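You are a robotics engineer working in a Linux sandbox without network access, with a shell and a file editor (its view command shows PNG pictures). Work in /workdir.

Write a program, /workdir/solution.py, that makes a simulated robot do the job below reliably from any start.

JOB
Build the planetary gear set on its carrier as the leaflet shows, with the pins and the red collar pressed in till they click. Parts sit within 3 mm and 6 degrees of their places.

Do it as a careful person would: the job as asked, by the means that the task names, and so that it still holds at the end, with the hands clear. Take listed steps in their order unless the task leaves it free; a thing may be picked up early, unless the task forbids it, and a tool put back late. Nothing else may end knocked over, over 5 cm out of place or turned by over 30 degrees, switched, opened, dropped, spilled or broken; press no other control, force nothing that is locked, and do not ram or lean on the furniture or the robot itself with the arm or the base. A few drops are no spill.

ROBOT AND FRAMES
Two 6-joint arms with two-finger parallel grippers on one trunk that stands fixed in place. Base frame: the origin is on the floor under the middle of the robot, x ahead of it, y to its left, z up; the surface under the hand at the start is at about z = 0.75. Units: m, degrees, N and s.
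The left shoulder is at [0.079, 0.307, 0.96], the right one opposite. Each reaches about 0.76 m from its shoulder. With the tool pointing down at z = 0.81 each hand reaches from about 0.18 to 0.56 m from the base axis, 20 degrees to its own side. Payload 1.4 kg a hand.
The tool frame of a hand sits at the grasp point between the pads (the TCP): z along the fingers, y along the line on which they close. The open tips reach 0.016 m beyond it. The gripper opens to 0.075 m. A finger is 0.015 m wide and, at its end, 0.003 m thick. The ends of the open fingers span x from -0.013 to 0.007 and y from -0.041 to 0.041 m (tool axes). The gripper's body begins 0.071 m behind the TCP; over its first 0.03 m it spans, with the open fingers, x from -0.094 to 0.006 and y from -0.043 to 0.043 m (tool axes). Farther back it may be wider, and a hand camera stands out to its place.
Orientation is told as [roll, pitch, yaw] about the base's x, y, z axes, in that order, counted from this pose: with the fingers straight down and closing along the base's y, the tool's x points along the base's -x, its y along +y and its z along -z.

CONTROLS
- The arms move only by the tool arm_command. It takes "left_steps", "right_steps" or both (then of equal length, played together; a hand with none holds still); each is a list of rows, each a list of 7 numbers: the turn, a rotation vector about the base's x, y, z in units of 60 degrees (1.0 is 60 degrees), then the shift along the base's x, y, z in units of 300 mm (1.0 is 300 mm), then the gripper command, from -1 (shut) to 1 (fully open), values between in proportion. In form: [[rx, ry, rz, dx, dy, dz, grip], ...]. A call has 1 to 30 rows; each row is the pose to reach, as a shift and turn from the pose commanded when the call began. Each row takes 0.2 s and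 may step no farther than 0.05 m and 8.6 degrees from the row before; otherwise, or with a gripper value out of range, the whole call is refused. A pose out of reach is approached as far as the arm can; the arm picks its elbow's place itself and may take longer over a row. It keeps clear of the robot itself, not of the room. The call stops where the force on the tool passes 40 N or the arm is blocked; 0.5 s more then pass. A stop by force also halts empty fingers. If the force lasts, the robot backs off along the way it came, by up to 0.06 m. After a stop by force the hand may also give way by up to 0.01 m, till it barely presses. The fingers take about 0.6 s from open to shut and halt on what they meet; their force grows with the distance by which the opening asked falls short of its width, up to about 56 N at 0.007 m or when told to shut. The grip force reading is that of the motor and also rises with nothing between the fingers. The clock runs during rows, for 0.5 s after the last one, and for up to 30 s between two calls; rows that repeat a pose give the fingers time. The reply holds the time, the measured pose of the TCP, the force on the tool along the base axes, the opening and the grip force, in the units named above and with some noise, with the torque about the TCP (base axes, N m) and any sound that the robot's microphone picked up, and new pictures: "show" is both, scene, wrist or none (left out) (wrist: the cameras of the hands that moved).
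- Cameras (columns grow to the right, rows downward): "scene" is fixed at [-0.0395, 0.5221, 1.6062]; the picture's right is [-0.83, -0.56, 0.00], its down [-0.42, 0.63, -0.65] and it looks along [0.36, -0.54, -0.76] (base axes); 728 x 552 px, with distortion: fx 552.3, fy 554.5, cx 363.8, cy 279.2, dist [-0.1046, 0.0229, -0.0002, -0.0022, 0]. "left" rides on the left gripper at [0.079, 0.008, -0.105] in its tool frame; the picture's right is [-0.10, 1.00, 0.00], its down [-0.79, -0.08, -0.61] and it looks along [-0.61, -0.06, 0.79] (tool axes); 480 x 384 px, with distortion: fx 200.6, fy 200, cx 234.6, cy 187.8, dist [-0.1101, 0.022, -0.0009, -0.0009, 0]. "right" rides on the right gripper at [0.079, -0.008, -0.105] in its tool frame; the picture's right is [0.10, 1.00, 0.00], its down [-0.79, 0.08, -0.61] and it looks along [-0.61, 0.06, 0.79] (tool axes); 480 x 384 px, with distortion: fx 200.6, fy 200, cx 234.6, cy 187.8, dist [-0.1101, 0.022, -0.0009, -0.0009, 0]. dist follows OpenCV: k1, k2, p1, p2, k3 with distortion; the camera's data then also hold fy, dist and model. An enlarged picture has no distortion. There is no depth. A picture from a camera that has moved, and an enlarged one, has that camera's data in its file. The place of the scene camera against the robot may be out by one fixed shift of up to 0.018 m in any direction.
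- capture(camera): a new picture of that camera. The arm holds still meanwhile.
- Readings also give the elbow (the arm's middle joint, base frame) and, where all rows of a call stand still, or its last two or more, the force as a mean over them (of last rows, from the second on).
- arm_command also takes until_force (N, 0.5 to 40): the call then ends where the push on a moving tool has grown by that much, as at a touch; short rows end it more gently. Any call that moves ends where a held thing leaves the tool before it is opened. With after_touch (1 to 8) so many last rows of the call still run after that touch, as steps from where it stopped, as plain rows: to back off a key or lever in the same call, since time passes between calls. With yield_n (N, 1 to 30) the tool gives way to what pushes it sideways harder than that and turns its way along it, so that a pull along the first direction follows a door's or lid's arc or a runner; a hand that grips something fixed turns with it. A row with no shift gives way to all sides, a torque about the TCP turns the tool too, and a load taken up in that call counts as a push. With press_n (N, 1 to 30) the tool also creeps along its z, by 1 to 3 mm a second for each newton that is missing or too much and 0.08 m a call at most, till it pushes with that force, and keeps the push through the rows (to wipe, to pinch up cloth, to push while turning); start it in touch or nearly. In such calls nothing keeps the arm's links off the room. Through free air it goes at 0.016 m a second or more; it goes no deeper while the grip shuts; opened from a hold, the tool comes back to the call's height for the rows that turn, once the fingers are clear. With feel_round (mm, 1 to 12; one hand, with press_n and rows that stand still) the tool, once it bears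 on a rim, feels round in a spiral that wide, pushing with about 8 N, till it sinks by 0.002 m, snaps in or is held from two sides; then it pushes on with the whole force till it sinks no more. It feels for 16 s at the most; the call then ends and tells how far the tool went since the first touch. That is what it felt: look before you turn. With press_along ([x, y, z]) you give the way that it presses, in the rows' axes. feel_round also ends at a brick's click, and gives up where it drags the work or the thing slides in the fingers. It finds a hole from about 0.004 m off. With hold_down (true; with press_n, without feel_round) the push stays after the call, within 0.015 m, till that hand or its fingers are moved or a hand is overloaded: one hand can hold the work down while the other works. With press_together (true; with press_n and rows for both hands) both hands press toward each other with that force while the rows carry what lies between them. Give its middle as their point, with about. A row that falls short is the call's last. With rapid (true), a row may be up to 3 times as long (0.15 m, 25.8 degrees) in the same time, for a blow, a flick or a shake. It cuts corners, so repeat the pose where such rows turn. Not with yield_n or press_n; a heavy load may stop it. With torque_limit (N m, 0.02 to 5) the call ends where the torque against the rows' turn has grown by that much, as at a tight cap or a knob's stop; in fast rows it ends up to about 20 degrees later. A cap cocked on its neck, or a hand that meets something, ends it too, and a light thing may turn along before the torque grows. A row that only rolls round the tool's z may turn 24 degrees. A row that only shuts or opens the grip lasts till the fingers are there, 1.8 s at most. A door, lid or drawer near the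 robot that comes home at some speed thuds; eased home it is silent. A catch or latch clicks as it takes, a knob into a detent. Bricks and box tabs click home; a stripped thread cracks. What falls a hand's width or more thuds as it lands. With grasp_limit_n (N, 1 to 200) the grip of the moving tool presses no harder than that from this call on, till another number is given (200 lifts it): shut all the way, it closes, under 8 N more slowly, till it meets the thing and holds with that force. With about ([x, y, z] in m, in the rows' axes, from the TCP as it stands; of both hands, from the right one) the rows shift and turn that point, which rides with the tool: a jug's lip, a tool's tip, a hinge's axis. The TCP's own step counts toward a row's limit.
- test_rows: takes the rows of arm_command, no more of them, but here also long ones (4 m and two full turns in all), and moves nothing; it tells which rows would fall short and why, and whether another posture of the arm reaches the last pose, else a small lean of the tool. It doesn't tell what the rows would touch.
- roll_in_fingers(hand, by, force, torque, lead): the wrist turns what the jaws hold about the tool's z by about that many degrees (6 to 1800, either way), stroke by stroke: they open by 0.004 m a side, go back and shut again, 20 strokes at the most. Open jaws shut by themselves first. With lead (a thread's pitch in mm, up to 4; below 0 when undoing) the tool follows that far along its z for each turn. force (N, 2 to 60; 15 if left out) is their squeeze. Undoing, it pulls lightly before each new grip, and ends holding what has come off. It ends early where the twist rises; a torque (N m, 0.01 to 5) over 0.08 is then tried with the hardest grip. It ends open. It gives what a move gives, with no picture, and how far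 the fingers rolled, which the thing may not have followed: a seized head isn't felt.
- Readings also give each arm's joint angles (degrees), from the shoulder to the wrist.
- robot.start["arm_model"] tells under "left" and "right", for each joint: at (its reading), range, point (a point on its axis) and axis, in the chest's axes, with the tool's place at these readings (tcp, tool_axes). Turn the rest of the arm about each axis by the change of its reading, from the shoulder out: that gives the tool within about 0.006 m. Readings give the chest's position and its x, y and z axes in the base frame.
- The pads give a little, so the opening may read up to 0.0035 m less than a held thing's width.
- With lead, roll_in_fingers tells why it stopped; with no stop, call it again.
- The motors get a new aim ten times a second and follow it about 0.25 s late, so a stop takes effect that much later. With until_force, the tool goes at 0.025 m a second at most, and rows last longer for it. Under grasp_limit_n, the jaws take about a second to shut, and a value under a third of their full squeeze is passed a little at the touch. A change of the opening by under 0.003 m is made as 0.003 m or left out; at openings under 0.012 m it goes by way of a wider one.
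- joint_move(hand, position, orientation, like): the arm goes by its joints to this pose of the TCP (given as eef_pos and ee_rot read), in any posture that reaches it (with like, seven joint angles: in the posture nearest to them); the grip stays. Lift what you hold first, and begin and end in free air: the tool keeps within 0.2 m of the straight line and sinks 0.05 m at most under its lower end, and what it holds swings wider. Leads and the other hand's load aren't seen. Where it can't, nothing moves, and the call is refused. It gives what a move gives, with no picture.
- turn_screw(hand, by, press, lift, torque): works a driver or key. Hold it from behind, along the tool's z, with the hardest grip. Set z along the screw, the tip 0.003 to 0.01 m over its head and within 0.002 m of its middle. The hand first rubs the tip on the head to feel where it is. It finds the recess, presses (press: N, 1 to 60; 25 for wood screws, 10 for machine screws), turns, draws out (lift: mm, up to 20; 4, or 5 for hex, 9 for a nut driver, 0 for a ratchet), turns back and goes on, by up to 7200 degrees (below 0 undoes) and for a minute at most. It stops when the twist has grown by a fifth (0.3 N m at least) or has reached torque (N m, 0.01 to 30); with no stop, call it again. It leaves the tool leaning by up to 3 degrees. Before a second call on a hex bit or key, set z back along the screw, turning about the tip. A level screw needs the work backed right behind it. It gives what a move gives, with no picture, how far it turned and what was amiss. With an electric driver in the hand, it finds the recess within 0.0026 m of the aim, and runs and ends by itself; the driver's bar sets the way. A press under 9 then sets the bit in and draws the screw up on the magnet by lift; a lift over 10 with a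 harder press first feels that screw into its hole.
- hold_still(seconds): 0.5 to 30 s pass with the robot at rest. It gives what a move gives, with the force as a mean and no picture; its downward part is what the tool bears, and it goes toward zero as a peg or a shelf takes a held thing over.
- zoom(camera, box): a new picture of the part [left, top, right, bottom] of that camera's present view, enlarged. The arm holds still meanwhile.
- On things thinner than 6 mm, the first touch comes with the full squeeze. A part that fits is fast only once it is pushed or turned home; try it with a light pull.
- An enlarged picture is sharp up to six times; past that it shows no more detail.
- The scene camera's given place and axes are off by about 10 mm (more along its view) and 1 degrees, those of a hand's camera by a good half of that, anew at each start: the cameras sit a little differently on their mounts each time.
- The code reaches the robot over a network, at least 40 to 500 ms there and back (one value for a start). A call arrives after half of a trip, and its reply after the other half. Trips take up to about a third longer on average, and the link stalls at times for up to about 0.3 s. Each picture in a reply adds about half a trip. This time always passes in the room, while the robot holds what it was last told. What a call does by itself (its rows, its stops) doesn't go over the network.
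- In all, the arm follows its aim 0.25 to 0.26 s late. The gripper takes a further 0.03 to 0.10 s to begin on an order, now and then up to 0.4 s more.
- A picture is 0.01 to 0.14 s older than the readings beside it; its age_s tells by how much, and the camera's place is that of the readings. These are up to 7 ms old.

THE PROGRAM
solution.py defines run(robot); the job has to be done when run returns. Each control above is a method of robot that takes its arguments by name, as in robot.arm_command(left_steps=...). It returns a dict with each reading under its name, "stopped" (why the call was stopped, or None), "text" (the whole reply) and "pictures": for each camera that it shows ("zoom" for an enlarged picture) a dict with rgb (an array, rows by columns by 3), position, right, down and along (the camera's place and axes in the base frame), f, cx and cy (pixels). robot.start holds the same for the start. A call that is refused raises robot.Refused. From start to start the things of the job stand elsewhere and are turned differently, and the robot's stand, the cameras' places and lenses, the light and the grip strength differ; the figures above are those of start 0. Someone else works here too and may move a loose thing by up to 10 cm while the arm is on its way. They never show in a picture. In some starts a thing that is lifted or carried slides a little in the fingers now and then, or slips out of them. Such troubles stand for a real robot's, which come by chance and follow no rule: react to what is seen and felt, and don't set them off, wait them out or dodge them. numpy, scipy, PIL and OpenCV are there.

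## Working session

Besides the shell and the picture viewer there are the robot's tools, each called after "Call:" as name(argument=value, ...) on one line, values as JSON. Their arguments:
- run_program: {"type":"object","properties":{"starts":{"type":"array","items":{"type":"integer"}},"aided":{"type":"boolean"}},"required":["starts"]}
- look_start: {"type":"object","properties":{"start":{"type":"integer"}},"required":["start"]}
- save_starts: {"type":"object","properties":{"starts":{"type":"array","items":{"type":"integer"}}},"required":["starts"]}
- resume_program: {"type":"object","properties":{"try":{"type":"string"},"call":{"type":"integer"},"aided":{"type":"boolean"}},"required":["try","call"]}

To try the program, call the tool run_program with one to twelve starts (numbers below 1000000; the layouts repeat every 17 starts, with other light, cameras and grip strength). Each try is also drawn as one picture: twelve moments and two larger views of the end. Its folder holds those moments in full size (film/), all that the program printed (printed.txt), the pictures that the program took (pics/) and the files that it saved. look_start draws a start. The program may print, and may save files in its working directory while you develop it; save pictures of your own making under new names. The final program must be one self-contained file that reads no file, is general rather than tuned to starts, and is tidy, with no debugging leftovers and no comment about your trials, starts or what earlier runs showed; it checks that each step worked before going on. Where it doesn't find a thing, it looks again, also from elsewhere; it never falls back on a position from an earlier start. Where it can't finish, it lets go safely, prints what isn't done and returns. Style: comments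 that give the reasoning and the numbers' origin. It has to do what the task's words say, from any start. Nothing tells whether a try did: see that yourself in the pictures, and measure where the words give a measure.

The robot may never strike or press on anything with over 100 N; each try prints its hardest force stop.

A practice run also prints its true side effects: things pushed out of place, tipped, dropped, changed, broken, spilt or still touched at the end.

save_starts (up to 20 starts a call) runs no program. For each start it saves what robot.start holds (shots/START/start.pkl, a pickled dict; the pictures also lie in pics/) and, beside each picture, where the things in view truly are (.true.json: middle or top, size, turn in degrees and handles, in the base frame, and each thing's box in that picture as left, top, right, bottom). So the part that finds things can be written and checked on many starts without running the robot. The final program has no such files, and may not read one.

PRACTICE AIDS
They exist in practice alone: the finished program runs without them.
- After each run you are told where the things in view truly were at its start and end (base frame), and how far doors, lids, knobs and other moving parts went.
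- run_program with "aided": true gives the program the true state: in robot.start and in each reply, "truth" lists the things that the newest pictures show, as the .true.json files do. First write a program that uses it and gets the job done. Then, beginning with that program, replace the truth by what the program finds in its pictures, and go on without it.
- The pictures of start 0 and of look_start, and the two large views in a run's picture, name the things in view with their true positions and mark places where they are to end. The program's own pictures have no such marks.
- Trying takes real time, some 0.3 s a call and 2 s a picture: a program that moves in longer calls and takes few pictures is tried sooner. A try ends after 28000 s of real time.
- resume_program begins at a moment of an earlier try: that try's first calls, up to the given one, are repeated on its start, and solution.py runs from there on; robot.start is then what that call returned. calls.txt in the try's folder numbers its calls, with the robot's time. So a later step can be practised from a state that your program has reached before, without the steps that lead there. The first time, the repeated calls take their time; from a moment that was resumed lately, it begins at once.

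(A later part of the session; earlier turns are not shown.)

Call:
run_program(starts=[0,31,33,19,23,20,25,28], aided=true)

```text
start 0: the program ran to its end; ended at 1988 s after 832 calls; force stops 0; side effects: none; picture: runs/029_start0/film.png
truly, at the start (base frame, m): needle thrust bearing middle [0.265, -0.146, 0.764], turned -87.0 degrees; centre gear middle [0.274, -0.222, 0.761], turned -169.0 degrees; planet pinion middle [0.48, -0.207, 0.76], turned 22.0 degrees; planet pinion middle [0.237, 0.288, 0.76], turned -148.0 degrees; planet pinion middle [0.362, 0.046, 0.76], turned -115.0 degrees; planet pinion middle [0.427, 0.078, 0.76], turned 78.0 degrees; ring gear middle [0.374, -0.367, 0.76], turned -45.0 degrees; star plate middle [0.255, -0.044, 0.764], turned -45.0 degrees; pinion pin middle [0.483, 0.216, 0.756], turned -58.0 degrees; pinion pin middle [0.543, 0.215, 0.756], turned -12.0 degrees; pinion pin middle [0.467, 0.307, 0.756], turned 168.0 degrees; pinion pin middle [0.191, -0.232, 0.756], turned -40.0 degrees; lock collar middle [0.204, -0.386, 0.756], turned 17.0 degrees; retaining bar middle [0.335, 0.435, 0.764], turned -90.0 degrees; bore plug middle [0.26, 0.406, 0.76], turned -90.0 degrees; bore plug middle [0.26, 0.458, 0.76], turned -90.0 degrees
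truly, at the end (base frame, m): centre gear middle [0.274, -0.222, 0.761], turned -169.0 degrees; planet pinion middle [0.48, -0.207, 0.76], turned 22.0 degrees; planet pinion middle [0.237, 0.288, 0.76], turned -148.0 degrees; planet pinion middle [0.362, 0.046, 0.76], turned -115.0 degrees; planet pinion middle [0.427, 0.078, 0.76], turned 78.0 degrees; ring gear middle [0.374, -0.367, 0.76], turned -45.0 degrees; star plate middle [0.255, -0.044, 0.764], turned -45.0 degrees; pinion pin middle [0.41, -0.046, 0.792], turned 37.0 degrees; pinion pin middle [0.445, -0.08, 0.792], turned -95.0 degrees; pinion pin middle [0.375, -0.081, 0.792], turned 40.0 degrees; pinion pin middle [0.191, -0.232, 0.756], turned -40.0 degrees; lock collar middle [0.204, -0.386, 0.756], turned 17.0 degrees; bore plug middle [0.26, 0.406, 0.76], turned -90.0 degrees; retaining bar middle [0.335, 0.435, 0.764], turned -90.0 degrees; bore plug middle [0.26, 0.458, 0.76], turned -90.0 degrees; bore plug middle [0.26, 0.354, 0.76], turned -90.0 degrees
Stopped: the pin cannot be brought to its seat
Not in place: pin (1), bearing (1), centre gear (1), pinion (4), ring gear (1), star plate (1), collar (1)

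start 31: the program ran to its end; ended at 2391 s after 1389 calls; force stops 0; side effects: none; picture: runs/029_start31/film.png
truly, at the start (base frame, m): needle thrust bearing middle [0.242, -0.089, 0.763], turned -89.0 degrees; centre gear middle [0.29, -0.175, 0.761], turned 52.0 degrees; planet pinion middle [0.456, 0.26, 0.76], turned -123.0 degrees; planet pinion middle [0.35, 0.212, 0.76], turned 154.0 degrees; planet pinion middle [0.385, 0.098, 0.76], turned -3.0 degrees; planet pinion middle [0.198, 0.141, 0.76], turned 6.0 degrees; ring gear middle [0.322, -0.326, 0.76], turned 123.0 degrees; star plate middle [0.255, 0.006, 0.764], turned -45.0 degrees; pinion pin middle [0.255, 0.101, 0.76], turned 90.0 degrees; pinion pin middle [0.498, 0.192, 0.756], turned -74.0 degrees; pinion pin middle [0.463, 0.129, 0.756], turned 79.0 degrees; pinion pin middle [0.255, 0.299, 0.756], turned -133.0 degrees; lock collar middle [0.408, -0.192, 0.756], turned -116.0 degrees; planet carrier middle [0.41, -0.03, 0.786], turned -90.0 degrees; leaflet middle [0.639, -0.042, 0.883], turned -87.0 degrees; bore plug middle [0.26, 0.404, 0.76], turned -90.0 degrees
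truly, at the end (base frame, m): needle thrust bearing middle [0.41, -0.029, 0.784], turned -75.0 degrees; centre gear middle [0.409, -0.029, 0.797], turned -15.0 degrees; planet pinion middle [0.444, -0.03, 0.792], turned -132.0 degrees; planet pinion middle [0.374, -0.029, 0.792], turned 138.0 degrees; planet pinion middle [0.41, 0.005, 0.792], turned -41.0 degrees; planet pinion middle [0.409, -0.065, 0.792], turned -43.0 degrees; ring gear middle [0.409, -0.029, 0.792], turned 158.0 degrees; star plate middle [0.409, -0.03, 0.804], turned -90.0 degrees; pinion pin middle [0.375, -0.029, 0.792], turned 134.0 degrees; pinion pin middle [0.444, -0.03, 0.792], turned -88.0 degrees; pinion pin middle [0.409, -0.065, 0.792], turned -54.0 degrees; pinion pin middle [0.41, 0.005, 0.792], turned -21.0 degrees; lock collar middle [0.41, -0.03, 0.814], turned -99.0 degrees; bore plug middle [0.26, 0.404, 0.76], turned -90.0 degrees; bore plug middle [0.26, 0.456, 0.76], turned -90.0 degrees; retaining bar middle [0.335, 0.485, 0.764], turned -90.0 degrees
The gear set is built.

start 33: the program ran to its end; ended at 2079 s after 1089 calls; force stops 2, the hardest at 44 N; side effects: none; picture: runs/029_start33/film.png
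truly, at the start (base frame, m): needle thrust bearing middle [0.315, -0.151, 0.761], turned -89.0 degrees; centre gear middle [0.259, -0.322, 0.761], turned 3.0 degrees; planet pinion middle [0.388, -0.209, 0.76], turned 119.0 degrees; planet pinion middle [0.566, 0.262, 0.76], turned 137.0 degrees; planet pinion middle [0.495, 0.102, 0.76], turned 46.0 degrees; planet pinion middle [0.361, 0.293, 0.76], turned 111.0 degrees; ring gear middle [0.402, -0.366, 0.76], turned 147.0 degrees; star plate middle [0.305, -0.044, 0.764], turned -45.0 degrees; pinion pin middle [0.412, 0.078, 0.756], turned -65.0 degrees; pinion pin middle [0.395, 0.156, 0.756], turned 170.0 degrees; pinion pin middle [0.552, 0.147, 0.756], turned 104.0 degrees; lock collar middle [0.244, -0.39, 0.756], turned 139.0 degrees; bore plug middle [0.31, 0.406, 0.76], turned -90.0 degrees; bore plug middle [0.31, 0.458, 0.76], turned -90.0 degrees; bore plug middle [0.31, 0.354, 0.76], turned -90.0 degrees; retaining bar middle [0.385, 0.435, 0.764], turned -90.0 degrees
truly, at the end (base frame, m): centre gear middle [0.46, -0.08, 0.797], turned 137.0 degrees; planet pinion middle [0.426, -0.08, 0.792], turned 89.0 degrees; planet pinion middle [0.46, -0.045, 0.792], turned 60.0 degrees; planet pinion middle [0.461, -0.114, 0.792], turned 92.0 degrees; planet pinion middle [0.495, -0.079, 0.792], turned 122.0 degrees; ring gear middle [0.46, -0.08, 0.792], turned 109.0 degrees; star plate middle [0.461, -0.08, 0.804], turned 1.0 degrees; pinion pin middle [0.495, -0.079, 0.792], turned -128.0 degrees; pinion pin middle [0.426, -0.08, 0.792], turned 78.0 degrees; pinion pin middle [0.461, -0.115, 0.792], turned -76.0 degrees; pinion pin middle [0.46, -0.045, 0.792], turned 33.0 degrees; lock collar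 middle [0.46, -0.08, 0.814], turned -170.0 degrees; bore plug middle [0.31, 0.406, 0.76], turned -90.0 degrees; bore plug middle [0.31, 0.458, 0.76], turned -90.0 degrees; bore plug middle [0.31, 0.354, 0.76], turned -90.0 degrees; bore plug middle [0.31, 0.51, 0.76], turned -90.0 degrees
The gear set is built.

start 19: the program ran to its end; ended at 2054 s after 828 calls; force stops 0; side effects: none; picture: runs/029_start19/film.png
truly, at the start (base frame, m): needle thrust bearing middle [0.305, -0.138, 0.764], turned -90.0 degrees; centre gear middle [0.273, -0.297, 0.761], turned 166.0 degrees; planet pinion middle [0.261, 0.188, 0.76], turned -136.0 degrees; planet pinion middle [0.442, 0.167, 0.76], turned -75.0 degrees; planet pinion middle [0.526, 0.183, 0.76], turned -105.0 degrees; planet pinion middle [0.514, 0.064, 0.76], turned -178.0 degrees; ring gear middle [0.443, -0.306, 0.76], turned -23.0 degrees; star plate middle [0.305, -0.044, 0.764], turned -45.0 degrees; pinion pin middle [0.403, 0.028, 0.756], turned -136.0 degrees; pinion pin middle [0.394, -0.137, 0.756], turned 13.0 degrees; pinion pin middle [0.396, 0.077, 0.756], turned -47.0 degrees; pinion pin middle [0.466, 0.062, 0.756], turned 90.0 degrees; lock collar middle [0.298, -0.401, 0.756], turned -169.0 degrees; bore plug middle [0.31, 0.354, 0.76], turned -90.0 degrees; bore plug middle [0.31, 0.406, 0.76], turned -90.0 degrees; bore plug middle [0.31, 0.458, 0.76], turned -90.0 degrees
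truly, at the end (base frame, m): needle thrust bearing middle [0.305, -0.138, 0.764], turned -90.0 degrees; centre gear middle [0.273, -0.297, 0.761], turned 166.0 degrees; planet pinion middle [0.261, 0.188, 0.76], turned -136.0 degrees; planet pinion middle [0.442, 0.167, 0.76], turned -75.0 degrees; planet pinion middle [0.526, 0.183, 0.76], turned -105.0 degrees; planet pinion middle [0.514, 0.064, 0.76], turned -178.0 degrees; ring gear middle [0.443, -0.306, 0.76], turned -23.0 degrees; star plate middle [0.305, -0.044, 0.764], turned -45.0 degrees; pinion pin middle [0.46, -0.045, 0.792], turned -171.0 degrees; pinion pin middle [0.411, -0.127, 0.756], turned -176.0 degrees; pinion pin middle [0.495, -0.08, 0.792], turned -88.0 degrees; pinion pin middle [0.425, -0.08, 0.792], turned 75.0 degrees; lock collar middle [0.298, -0.401, 0.756], turned -169.0 degrees; bore plug middle [0.31, 0.406, 0.76], turned -90.0 degrees; bore plug middle [0.31, 0.458, 0.76], turned -90.0 degrees; bore plug middle [0.31, 0.354, 0.76], turned -90.0 degrees
Stopped: the left hand met something on its way
Not in place: pin (1), bearing (1), centre gear (1), pinion (4), ring gear (1), star plate (1), collar (1)

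start 23: the program ran to its end; ended at 2394 s after 1215 calls; force stops 0; side effects: none; picture: runs/029_start23/film.png
truly, at the start (base frame, m): needle thrust bearing middle [0.345, -0.041, 0.764], turned -85.0 degrees; centre gear middle [0.32, -0.289, 0.761], turned -180.0 degrees; planet pinion middle [0.324, 0.39, 0.76], turned 81.0 degrees; planet pinion middle [0.48, 0.175, 0.76], turned 30.0 degrees; planet pinion middle [0.301, 0.293, 0.76], turned -120.0 degrees; planet pinion middle [0.478, 0.329, 0.76], turned -138.0 degrees; ring gear middle [0.458, -0.213, 0.76], turned -76.0 degrees; star plate middle [0.355, 0.056, 0.764], turned -45.0 degrees; pinion pin middle [0.637, 0.305, 0.756], turned 80.0 degrees; pinion pin middle [0.586, 0.337, 0.756], turned 52.0 degrees; pinion pin middle [0.541, 0.195, 0.756], turned -37.0 degrees; pinion pin middle [0.554, -0.094, 0.756], turned 75.0 degrees; lock collar middle [0.317, -0.154, 0.756], turned -90.0 degrees; bore plug middle [0.36, 0.454, 0.76], turned -90.0 degrees; bore plug middle [0.36, 0.506, 0.76], turned -90.0 degrees; bore plug middle [0.36, 0.558, 0.76], turned -90.0 degrees
truly, at the end (base frame, m): needle thrust bearing middle [0.51, 0.02, 0.784], turned -69.0 degrees; centre gear middle [0.51, 0.02, 0.797], turned -100.0 degrees; planet pinion middle [0.545, 0.02, 0.792], turned 12.0 degrees; planet pinion middle [0.51, 0.054, 0.792], turned -77.0 degrees; planet pinion middle [0.51, -0.016, 0.792], turned -109.0 degrees; planet pinion middle [0.475, 0.02, 0.792], turned -167.0 degrees; ring gear middle [0.51, 0.02, 0.792], turned -77.0 degrees; star plate middle [0.511, 0.02, 0.804], turned -90.0 degrees; pinion pin middle [0.51, 0.055, 0.792], turned 14.0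 degrees; pinion pin middle [0.475, 0.02, 0.792], turned 55.0 degrees; pinion pin middle [0.51, -0.015, 0.792], turned -70.0 degrees; lock collar middle [0.51, 0.02, 0.814], turned -67.0 degrees; bore plug middle [0.36, 0.454, 0.76], turned -90.0 degrees; bore plug middle [0.36, 0.506, 0.76], turned -90.0 degrees; bore plug middle [0.36, 0.558, 0.76], turned -90.0 degrees; retaining bar middle [0.435, 0.535, 0.764], turned -90.0 degrees
The gear set is built.

start 20: the program ran to its end; ended at 1166 s after 680 calls; force stops 0; side effects: none; picture: runs/029_start20/film.png
truly, at the start (base frame, m): needle thrust bearing middle [0.455, -0.038, 0.764], turned -90.0 degrees; centre gear middle [0.482, -0.24, 0.761], turned 109.0 degrees; planet pinion middle [0.482, -0.145, 0.76], turned -86.0 degrees; planet pinion middle [0.564, 0.153, 0.76], turned -134.0 degrees; planet pinion middle [0.592, 0.412, 0.76], turned 5.0 degrees; planet pinion middle [0.761, 0.317, 0.76], turned 169.0 degrees; ring gear middle [0.639, -0.211, 0.76], turned -6.0 degrees; star plate middle [0.455, 0.056, 0.764], turned -45.0 degrees; pinion pin middle [0.399, 0.218, 0.756], turned -161.0 degrees; pinion pin middle [0.588, 0.29, 0.756], turned 32.0 degrees; pinion pin middle [0.54, -0.123, 0.756], turned -137.0 degrees; pinion pin middle [0.471, 0.394, 0.756], turned 89.0 degrees; lock collar middle [0.507, -0.311, 0.756], turned 117.0 degrees; bore plug middle [0.46, 0.454, 0.76], turned -90.0 degrees; bore plug middle [0.46, 0.506, 0.76], turned -90.0 degrees; bore plug middle [0.46, 0.558, 0.76], turned -90.0 degrees
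truly, at the end (base frame, m): needle thrust bearing middle [0.447, -0.042, 0.764], turned -94.0 degrees; centre gear middle [0.482, -0.24, 0.761], turned 109.0 degrees; planet pinion middle [0.482, -0.145, 0.76], turned -86.0 degrees; planet pinion middle [0.564, 0.153, 0.76], turned -134.0 degrees; planet pinion middle [0.592, 0.412, 0.76], turned 5.0 degrees; planet pinion middle [0.761, 0.317, 0.76], turned 169.0 degrees; ring gear middle [0.639, -0.211, 0.76], turned -6.0 degrees; star plate middle [0.455, 0.056, 0.764], turned -45.0 degrees; pinion pin middle [0.61, 0.055, 0.792], turned -80.0 degrees; pinion pin middle [0.557, 0.305, 0.756], turned 91.0 degrees; pinion pin middle [0.575, 0.02, 0.792], turned 148.0 degrees; pinion pin middle [0.643, 0.147, 0.756], turned 76.0 degrees; lock collar middle [0.507, -0.311, 0.756], turned 117.0 degrees; bore plug middle [0.46, 0.454, 0.76], turned -90.0 degrees; bore plug middle [0.46, 0.506, 0.76], turned -90.0 degrees; bore plug middle [0.46, 0.558, 0.76], turned -90.0 degrees
Stopped: the fingers could not get down to the pin
Not in place: pin (2), bearing (1), centre gear (1), pinion (4), ring gear (1), star plate (1), collar (1)

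start 25: the program ran to its end; ended at 2260 s after 1294 calls; force stops 0; side effects: none; picture: runs/029_start25/film.png
truly, at the start (base frame, m): needle thrust bearing middle [0.355, -0.088, 0.764], turned -90.0 degrees; centre gear middle [0.324, -0.208, 0.761], turned 134.0 degrees; planet pinion middle [0.526, -0.162, 0.76], turned 96.0 degrees; planet pinion middle [0.564, 0.301, 0.76], turned 146.0 degrees; planet pinion middle [0.484, 0.182, 0.76], turned 86.0 degrees; planet pinion middle [0.49, 0.259, 0.76], turned 127.0 degrees; ring gear middle [0.488, -0.28, 0.76], turned -148.0 degrees; star plate middle [0.355, 0.006, 0.764], turned -45.0 degrees; pinion pin middle [0.598, 0.114, 0.756], turned -122.0 degrees; pinion pin middle [0.407, 0.133, 0.756], turned -94.0 degrees; pinion pin middle [0.449, -0.144, 0.756], turned -1.0 degrees; pinion pin middle [0.609, -0.08, 0.756], turned 112.0 degrees; lock collar middle [0.307, -0.348, 0.756], turned 174.0 degrees; bore plug middle [0.36, 0.456, 0.76], turned -90.0 degrees; bore plug middle [0.36, 0.404, 0.76], turned -90.0 degrees; bore plug middle [0.36, 0.508, 0.76], turned -90.0 degrees
truly, at the end (base frame, m): needle thrust bearing middle [0.51, -0.03, 0.784], turned -61.0 degrees; centre gear middle [0.51, -0.03, 0.797], turned -170.0 degrees; planet pinion middle [0.475, -0.03, 0.792], turned 74.0 degrees; planet pinion middle [0.545, -0.029, 0.792], turned 138.0 degrees; planet pinion middle [0.51, -0.064, 0.792], turned 106.0 degrees; planet pinion middle [0.51, 0.006, 0.792], turned 17.0 degrees; ring gear middle [0.51, -0.029, 0.792], turned -112.0 degrees; star plate middle [0.51, -0.03, 0.804], turned 0.0 degrees; pinion pin middle [0.545, -0.029, 0.792], turned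 114.0 degrees; pinion pin middle [0.51, 0.006, 0.792], turned 118.0 degrees; pinion pin middle [0.475, -0.03, 0.792], turned 142.0 degrees; pinion pin middle [0.51, -0.064, 0.792], turned 175.0 degrees; lock collar middle [0.51, -0.03, 0.814], turned -118.0 degrees; bore plug middle [0.36, 0.456, 0.76], turned -90.0 degrees; bore plug middle [0.36, 0.404, 0.76], turned -90.0 degrees; bore plug middle [0.36, 0.508, 0.76], turned -90.0 degrees
The gear set is built.

start 28: the program ran to its end; ended at 3475 s after 1546 calls; force stops 0; side effects: none; picture: runs/029_start28/film.png
truly, at the start (base frame, m): needle thrust bearing middle [0.305, -0.088, 0.764], turned -90.0 degrees; centre gear middle [0.49, -0.207, 0.761], turned -8.0 degrees; planet pinion middle [0.386, 0.259, 0.76], turned 163.0 degrees; planet pinion middle [0.609, 0.287, 0.76], turned -110.0 degrees; planet pinion middle [0.35, 0.327, 0.76], turned 72.0 degrees; planet pinion middle [0.249, 0.169, 0.76], turned -99.0 degrees; ring gear middle [0.455, -0.33, 0.76], turned -43.0 degrees; star plate middle [0.305, 0.006, 0.764], turned -45.0 degrees; pinion pin middle [0.449, 0.089, 0.756], turned 58.0 degrees; pinion pin middle [0.535, 0.079, 0.756], turned 169.0 degrees; pinion pin middle [0.442, 0.158, 0.756], turned 116.0 degrees; pinion pin middle [0.554, -0.08, 0.756], turned -60.0 degrees; lock collar middle [0.309, -0.32, 0.756], turned 63.0 degrees; planet carrier middle [0.46, -0.03, 0.786], turned -90.0 degrees; bore plug middle [0.31, 0.404, 0.76], turned -90.0 degrees; bore plug middle [0.31, 0.456, 0.76], turned -90.0 degrees
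truly, at the end (base frame, m): needle thrust bearing middle [0.305, -0.088, 0.764], turned -90.0 degrees; centre gear middle [0.49, -0.207, 0.761], turned -8.0 degrees; planet pinion middle [0.386, 0.259, 0.76], turned 163.0 degrees; planet pinion middle [0.609, 0.287, 0.76], turned -110.0 degrees; planet pinion middle [0.35, 0.327, 0.76], turned 72.0 degrees; planet pinion middle [0.249, 0.169, 0.76], turned -99.0 degrees; ring gear middle [0.455, -0.33, 0.76], turned -43.0 degrees; star plate middle [0.305, 0.006, 0.764], turned -45.0 degrees; pinion pin middle [0.449, 0.089, 0.756], turned 58.0 degrees; pinion pin middle [0.425, -0.031, 0.792], turned 75.0 degrees; pinion pin middle [0.459, 0.005, 0.792], turned 21.0 degrees; pinion pin middle [0.495, -0.029, 0.792], turned -95.0 degrees; lock collar middle [0.309, -0.32, 0.756], turned 63.0 degrees; bore plug middle [0.31, 0.404, 0.76], turned -90.0 degrees; bore plug middle [0.31, 0.456, 0.76], turned -90.0 degrees; bore plug middle [0.31, 0.508, 0.76], turned -90.0 degrees
Stopped: the pin is not where it was
Not in place: pin (1), bearing (1), centre gear (1), pinion (4), ring gear (1), star plate (1), collar (1)
```

```bash
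cd /workdir; for s in 0 19 20 28 31 33 23 25; do echo "== $s"; grep -h TROUBLE runs/029_start$s/log.txt | cut -c14- | sort | uniq -c | sort -rn | head -6; done; ./lg 029_start0 400 470 'sink|held|carrier|push|lifted|gripped|CARRY|options' | head -30 | cut -c1-130
```

```text
== 0
      2 the right hand met something on its way
      1 the pin is not where it was
      1 no hand reaches the pin
== 19
     10 the left hand met something on its way
      5 the pin is not where it was
      2 a pin cannot be found
      1 the fingers missed the pin
== 20
     16 the fingers could not get down to the pin
      1 the pin is not where it was
      1 something is in the way of the pin
== 28
     18 the pin is not where it was
== 31
      4 the fingers could not get down to the bearing
      3 the pin is not where it was
      1 the pin does not go in
      1 the fingers missed the bearing
      1 the fingers could not get down to the pin
      1 the centre gear is not where it was
== 33
      1 the pin slipped out of the fingers
      1 the pin is not where it was
      1 the left hand met something on its way
      1 the fingers missed the bearing
      1 the fingers could not get down to the pin
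      1 the bearing slipped out of the fingers
== 23
      3 the fingers missed the star plate
      1 the ring gear slipped out of the fingers
      1 the pin is not where it was
      1 the fingers could not get down to the pin
== 25
      4 the fingers missed the star plate
      1 the pinion does not go in
      1 the pin is not where it was
      1 the fingers missed the bearing
 406 reached 5.39 entry 8
 408 TEXT heard: snap
 410 miss [-0.8 0.1 0.5] [0.1 0.1 -0.4] pinion pin [375.0 -81.0 792.0] yaw 40.0 tilt 0
 414    travel right [-0.0 -0.3 0.0 -0.2 -0.0 -0.1] [0.5 0.7 -0.6]
 415 spot pin [7.6 7.0] [1.2 3.0 0.7 0.6 0.7 -0.7] [180.6 -233.6 756.7] pinion pin [191.0 -232.0 756.0] yaw -40.0 tilt 90
 415 socket -0.44 0.16
 416    travel right [-1.0 0.0 -2.1 -0.2 0.6 0.5] [0.1 0.5 -1.0]
 417 spot pin [0.0 4.5] [-2.1 -1.4 -5.6 -0.5 6.0 3.9] [182.0 -230.4 757.6] pinion pin [191.0 -232.0 756.0] yaw -40.0 tilt 90
 417 socket -0.64 0.22
 419 TEXT right hand would fall short: row 7 (row 7: the arm would meet the robot's body; short by 0.115 m and 0.0 degrees; no cle
 419 barred right 63.34 [183.9 -232.5 762.5 3.7 1.0 -0.0] 0.70
 421 TEXT right hand would fall short: row 7 (row 7: the arm would meet the robot's body; short by 0.123 m and 0.0 degrees; no cle
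 421 barred right 71.83 [183.0 -232.5 762.8 3.7 4.0 -0.0] 0.70
 423 TEXT right hand would fall short: row 7 (row 7: the arm would meet the robot's body; short by 0.008 m and 0.0 degrees; no cle
 423 barred right 73.19 [183.7 -234.1 762.5 -16.3 1.0 -0.0] 0.35
 425 TEXT right hand would fall short: row 7 (row 7: the arm would meet the robot's body; short by 0.13 m and 0.0 degrees; no clea
 425 barred right 81.02 [182.2 -232.6 763.1 3.7 7.0 -0.0] 0.70
 427 TEXT right hand would fall short: row 7 (row 7: the arm would meet the robot's body; short by 0.019 m and 0.0 degrees; no cle
 427 barred right 81.92 [182.9 -233.9 762.8 -16.3 4.0 -0.0] 0.35
 429 TEXT right hand would fall short: row 7 (row 7: the arm would meet the robot's body; short by 0.051 m and 0.0 degrees; no cle
 429 barred right 85.08 [183.0 -235.6 762.5 -36.3 1.0 -0.0] 0.00
 431 TEXT right hand would fall short: row 7 (row 7: the arm would meet the robot's body; short by 0.058 m and 0.0 degrees; no cle
 431 barred right 86.93 [182.3 -235.1 762.8 -36.3 4.0 -0.0] 0.00
 433 TEXT right hand would fall short: row 7 (row 7: the arm would meet the robot's body; short by 0.042 m and 0.0 degrees; no cle
 433 barred right 90.31 [182.1 -233.6 763.1 -16.3 7.0 -0.0] 0.35
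 435 TEXT right hand would fall short: row 7 (row 7: the arm would meet the robot's body; short by 0.137 m and 0.0 degrees; no cle
 435 barred right 91.02 [181.3 -232.6 763.2 3.7 10.0 -0.0] 0.70
 437    travel right [0.0 2.1 -0.9 0.3 0.3 0.6] [0.6 0.4 -2.2]
 439    travel left [3.3 3.0 3.0 0.0 -0.2 0.5] [-0.1 2.9 0.2]
 440 spot pin [9.3 7.0] [2.5 -0.7 -0.4 0.2 0.2 -8.0] [179.2 -232.8 753.4] pinion pin [191.0 -232.0 756.0] yaw -40.0 tilt 90
```

```bash
cd /workdir && grep -n -m1 -B12 -A3 "met something" runs/029_start19/log.txt | cut -d- -f2- | grep -v sink | cut -c1-190; echo; grep -B3 "met something" runs/029_start19/log.txt | grep TEXT | cut -c1-5,60-170 | sed -n '2,5p'; echo == 20;  grep -m2 -B9 "could not get down" runs/029_start20/log.txt | cut -c1-150 | tail -19
```

```text
 800    travel right [2.0 1.1 -3.2 -0.4 -0.0 0.3] [0.1 0.2 0.0]
 802    travel right [2.4 -3.9 -0.8 -0.2 0.3 -1.0] [1.0 0.3 1.6]
 805    travel right [2.6 -0.9 -0.5 0.1 0.2 -0.9] [0.7 1.0 -0.4]
 807    travel right [0.0 0.2 -0.7 0.3 -0.1 -0.3] [-0.8 -0.1 -0.5]
 809    travel right [0.1 0.7 -0.4 0.0 -0.3 -0.4] [-0.7 -0.3 -1.2]
 811    travel right [-1.3 0.5 -0.7 0.0 -0.1 -0.5] [-1.0 0.3 -0.2]
 813    travel right [1.0 0.1 0.9 -0.1 -0.3 0.2] [-1.7 -0.3 -0.2]
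 815    travel right [2.6 -0.6 -0.0 0.1 -0.1 0.1] [1.0 -0.1 -0.5]
 815 FOUND pin [485.1 558.2 757.1] bore plug [310.0 458.0 760.0] yaw -90.0 tilt 0
 815 options []
 815 options [43.7 inf]
 816    travel left [-17.1 -7.2 22.8 -1.0 3.8 -1.4] [-6.0 -4.5 8.5]
640: 816 TROUBLE the left hand met something on its way
 817 options []
 817 options [43.7 inf]
 818    travel left [-10.9 -3.2 34.2 0.4 2.7 -1.2] [-1.7 -4.5 14.0]

== 20
  94    sink 36.00 [-0.2 -2.0 1.4 0.2 0.1 -0.1] [-0.9 -0.6 0.4] 52.00
  95    sink 27 [1.0 0.8 2.5 0.3 -0.2 -0.1] [-0.1 0.2 0.3] 52.00
  96    sink 20 [0.2 0.7 0.9 0.3 -0.1 -0.0] [-0.4 -0.9 0.4] 52.00
  97    sink 15 [-0.7 0.4 -0.3 0.3 -0.1 -0.1] [-0.4 -0.3 0.5] 52.00
  98    sink 12 [-0.4 0.5 -0.5 0.3 -0.1 -0.0] [-0.8 0.3 0.5] 52.00
  99 spot pin [9.7] [4.7 -2.5 -2.8 0.1 -0.0 -0.2] [480.5 389.1 752.3] pinion pin [471.0 394.0 756.0] yaw 89.0 tilt 90
 100    sink 9 [-4.7 3.2 2.4 0.2 0.4 0.6] [-3.9 0.1 3.7] 52.00
 100 TROUBLE the fingers could not get down to the pin
--
 110    sink 20 [0.7 -0.4 0.6 0.2 -0.2 -0.1] [-0.9 0.8 1.9] 52.00
 111    sink 15 [0.4 -0.2 -1.0 0.2 -0.3 -0.1] [-0.1 0.5 0.6] 52.00
 112    sink 12 [-1.3 0.2 -1.3 0.2 -0.0 -0.1] [-1.1 -0.8 0.0] 52.00
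 113 spot pin [8.8] [-0.2 -1.0 1.1 0.3 -0.5 0.3] [595.0 281.0 751.0] pinion pin [588.0 290.0 756.0] yaw 32.0 tilt 90
 114    sink 9 [0.2 1.5 -1.2 -0.2 -0.3 0.0] [1.1 -0.2 1.5] 52.00
 115    sink 6 [0.0 1.5 1.7 -0.2 -0.3 0.0] [0.7 -0.6 1.2] 52.00
 116    sink 4 [0.0 1.5 3.6 -0.2 -0.3 0.1] [1.0 0.1 2.4] 52.00
 117    sink 2 [0.4 0.9 5.1 -0.1 -0.2 0.4] [-1.5 0.7 2.9] 52.00
 118    sink 0 [0.4 0.7 6.9 -0.1 -0.3 0.6] [-0.7 0.8 4.8] 51.70
 118 TROUBLE the fingers could not get down to the pin
```

```bash
cd /workdir && ls && wc -l src/*.py
```

```text
__pycache__
build.py
cal.pkl
d1.py
d2.py
d3.py
dbg.py
det.pkl
dev.py
e1.py
ed.py
edge.py
fd.py
fits.pkl
kin.py
lg
lib.py
mont.py
mv.py
o1.py
o10.py
o11.py
o12.py
o13.py
o14.py
o2.py
o3.py
o4.py
o5.py
o6.py
o7.py
o8.py
o9.py
obs.pkl
off.py
pics
plot.py
reach.py
runs
shots
skip
solution.py
src
src_bak1
src_bak2
start0
t1.py
t2.py
t3.py
t4.py
t5.py
t6.py
t7.py
t8.py
v
  114 src/m1_geometry.py
  248 src/m2_arm.py
  255 src/m3_vision.py
  182 src/m4_parts.py
  148 src/m5_bench.py
  114 src/m6_worker.py
  172 src/m7_survey.py
  255 src/m8_handling.py
  357 src/m9_job.py
 1845 total
```

```bash
cd /workdir && cat src/m1.py src/m2.py
```

```text
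cat: src/m1.py: No such file or directory
cat: src/m2.py: No such file or directory
```

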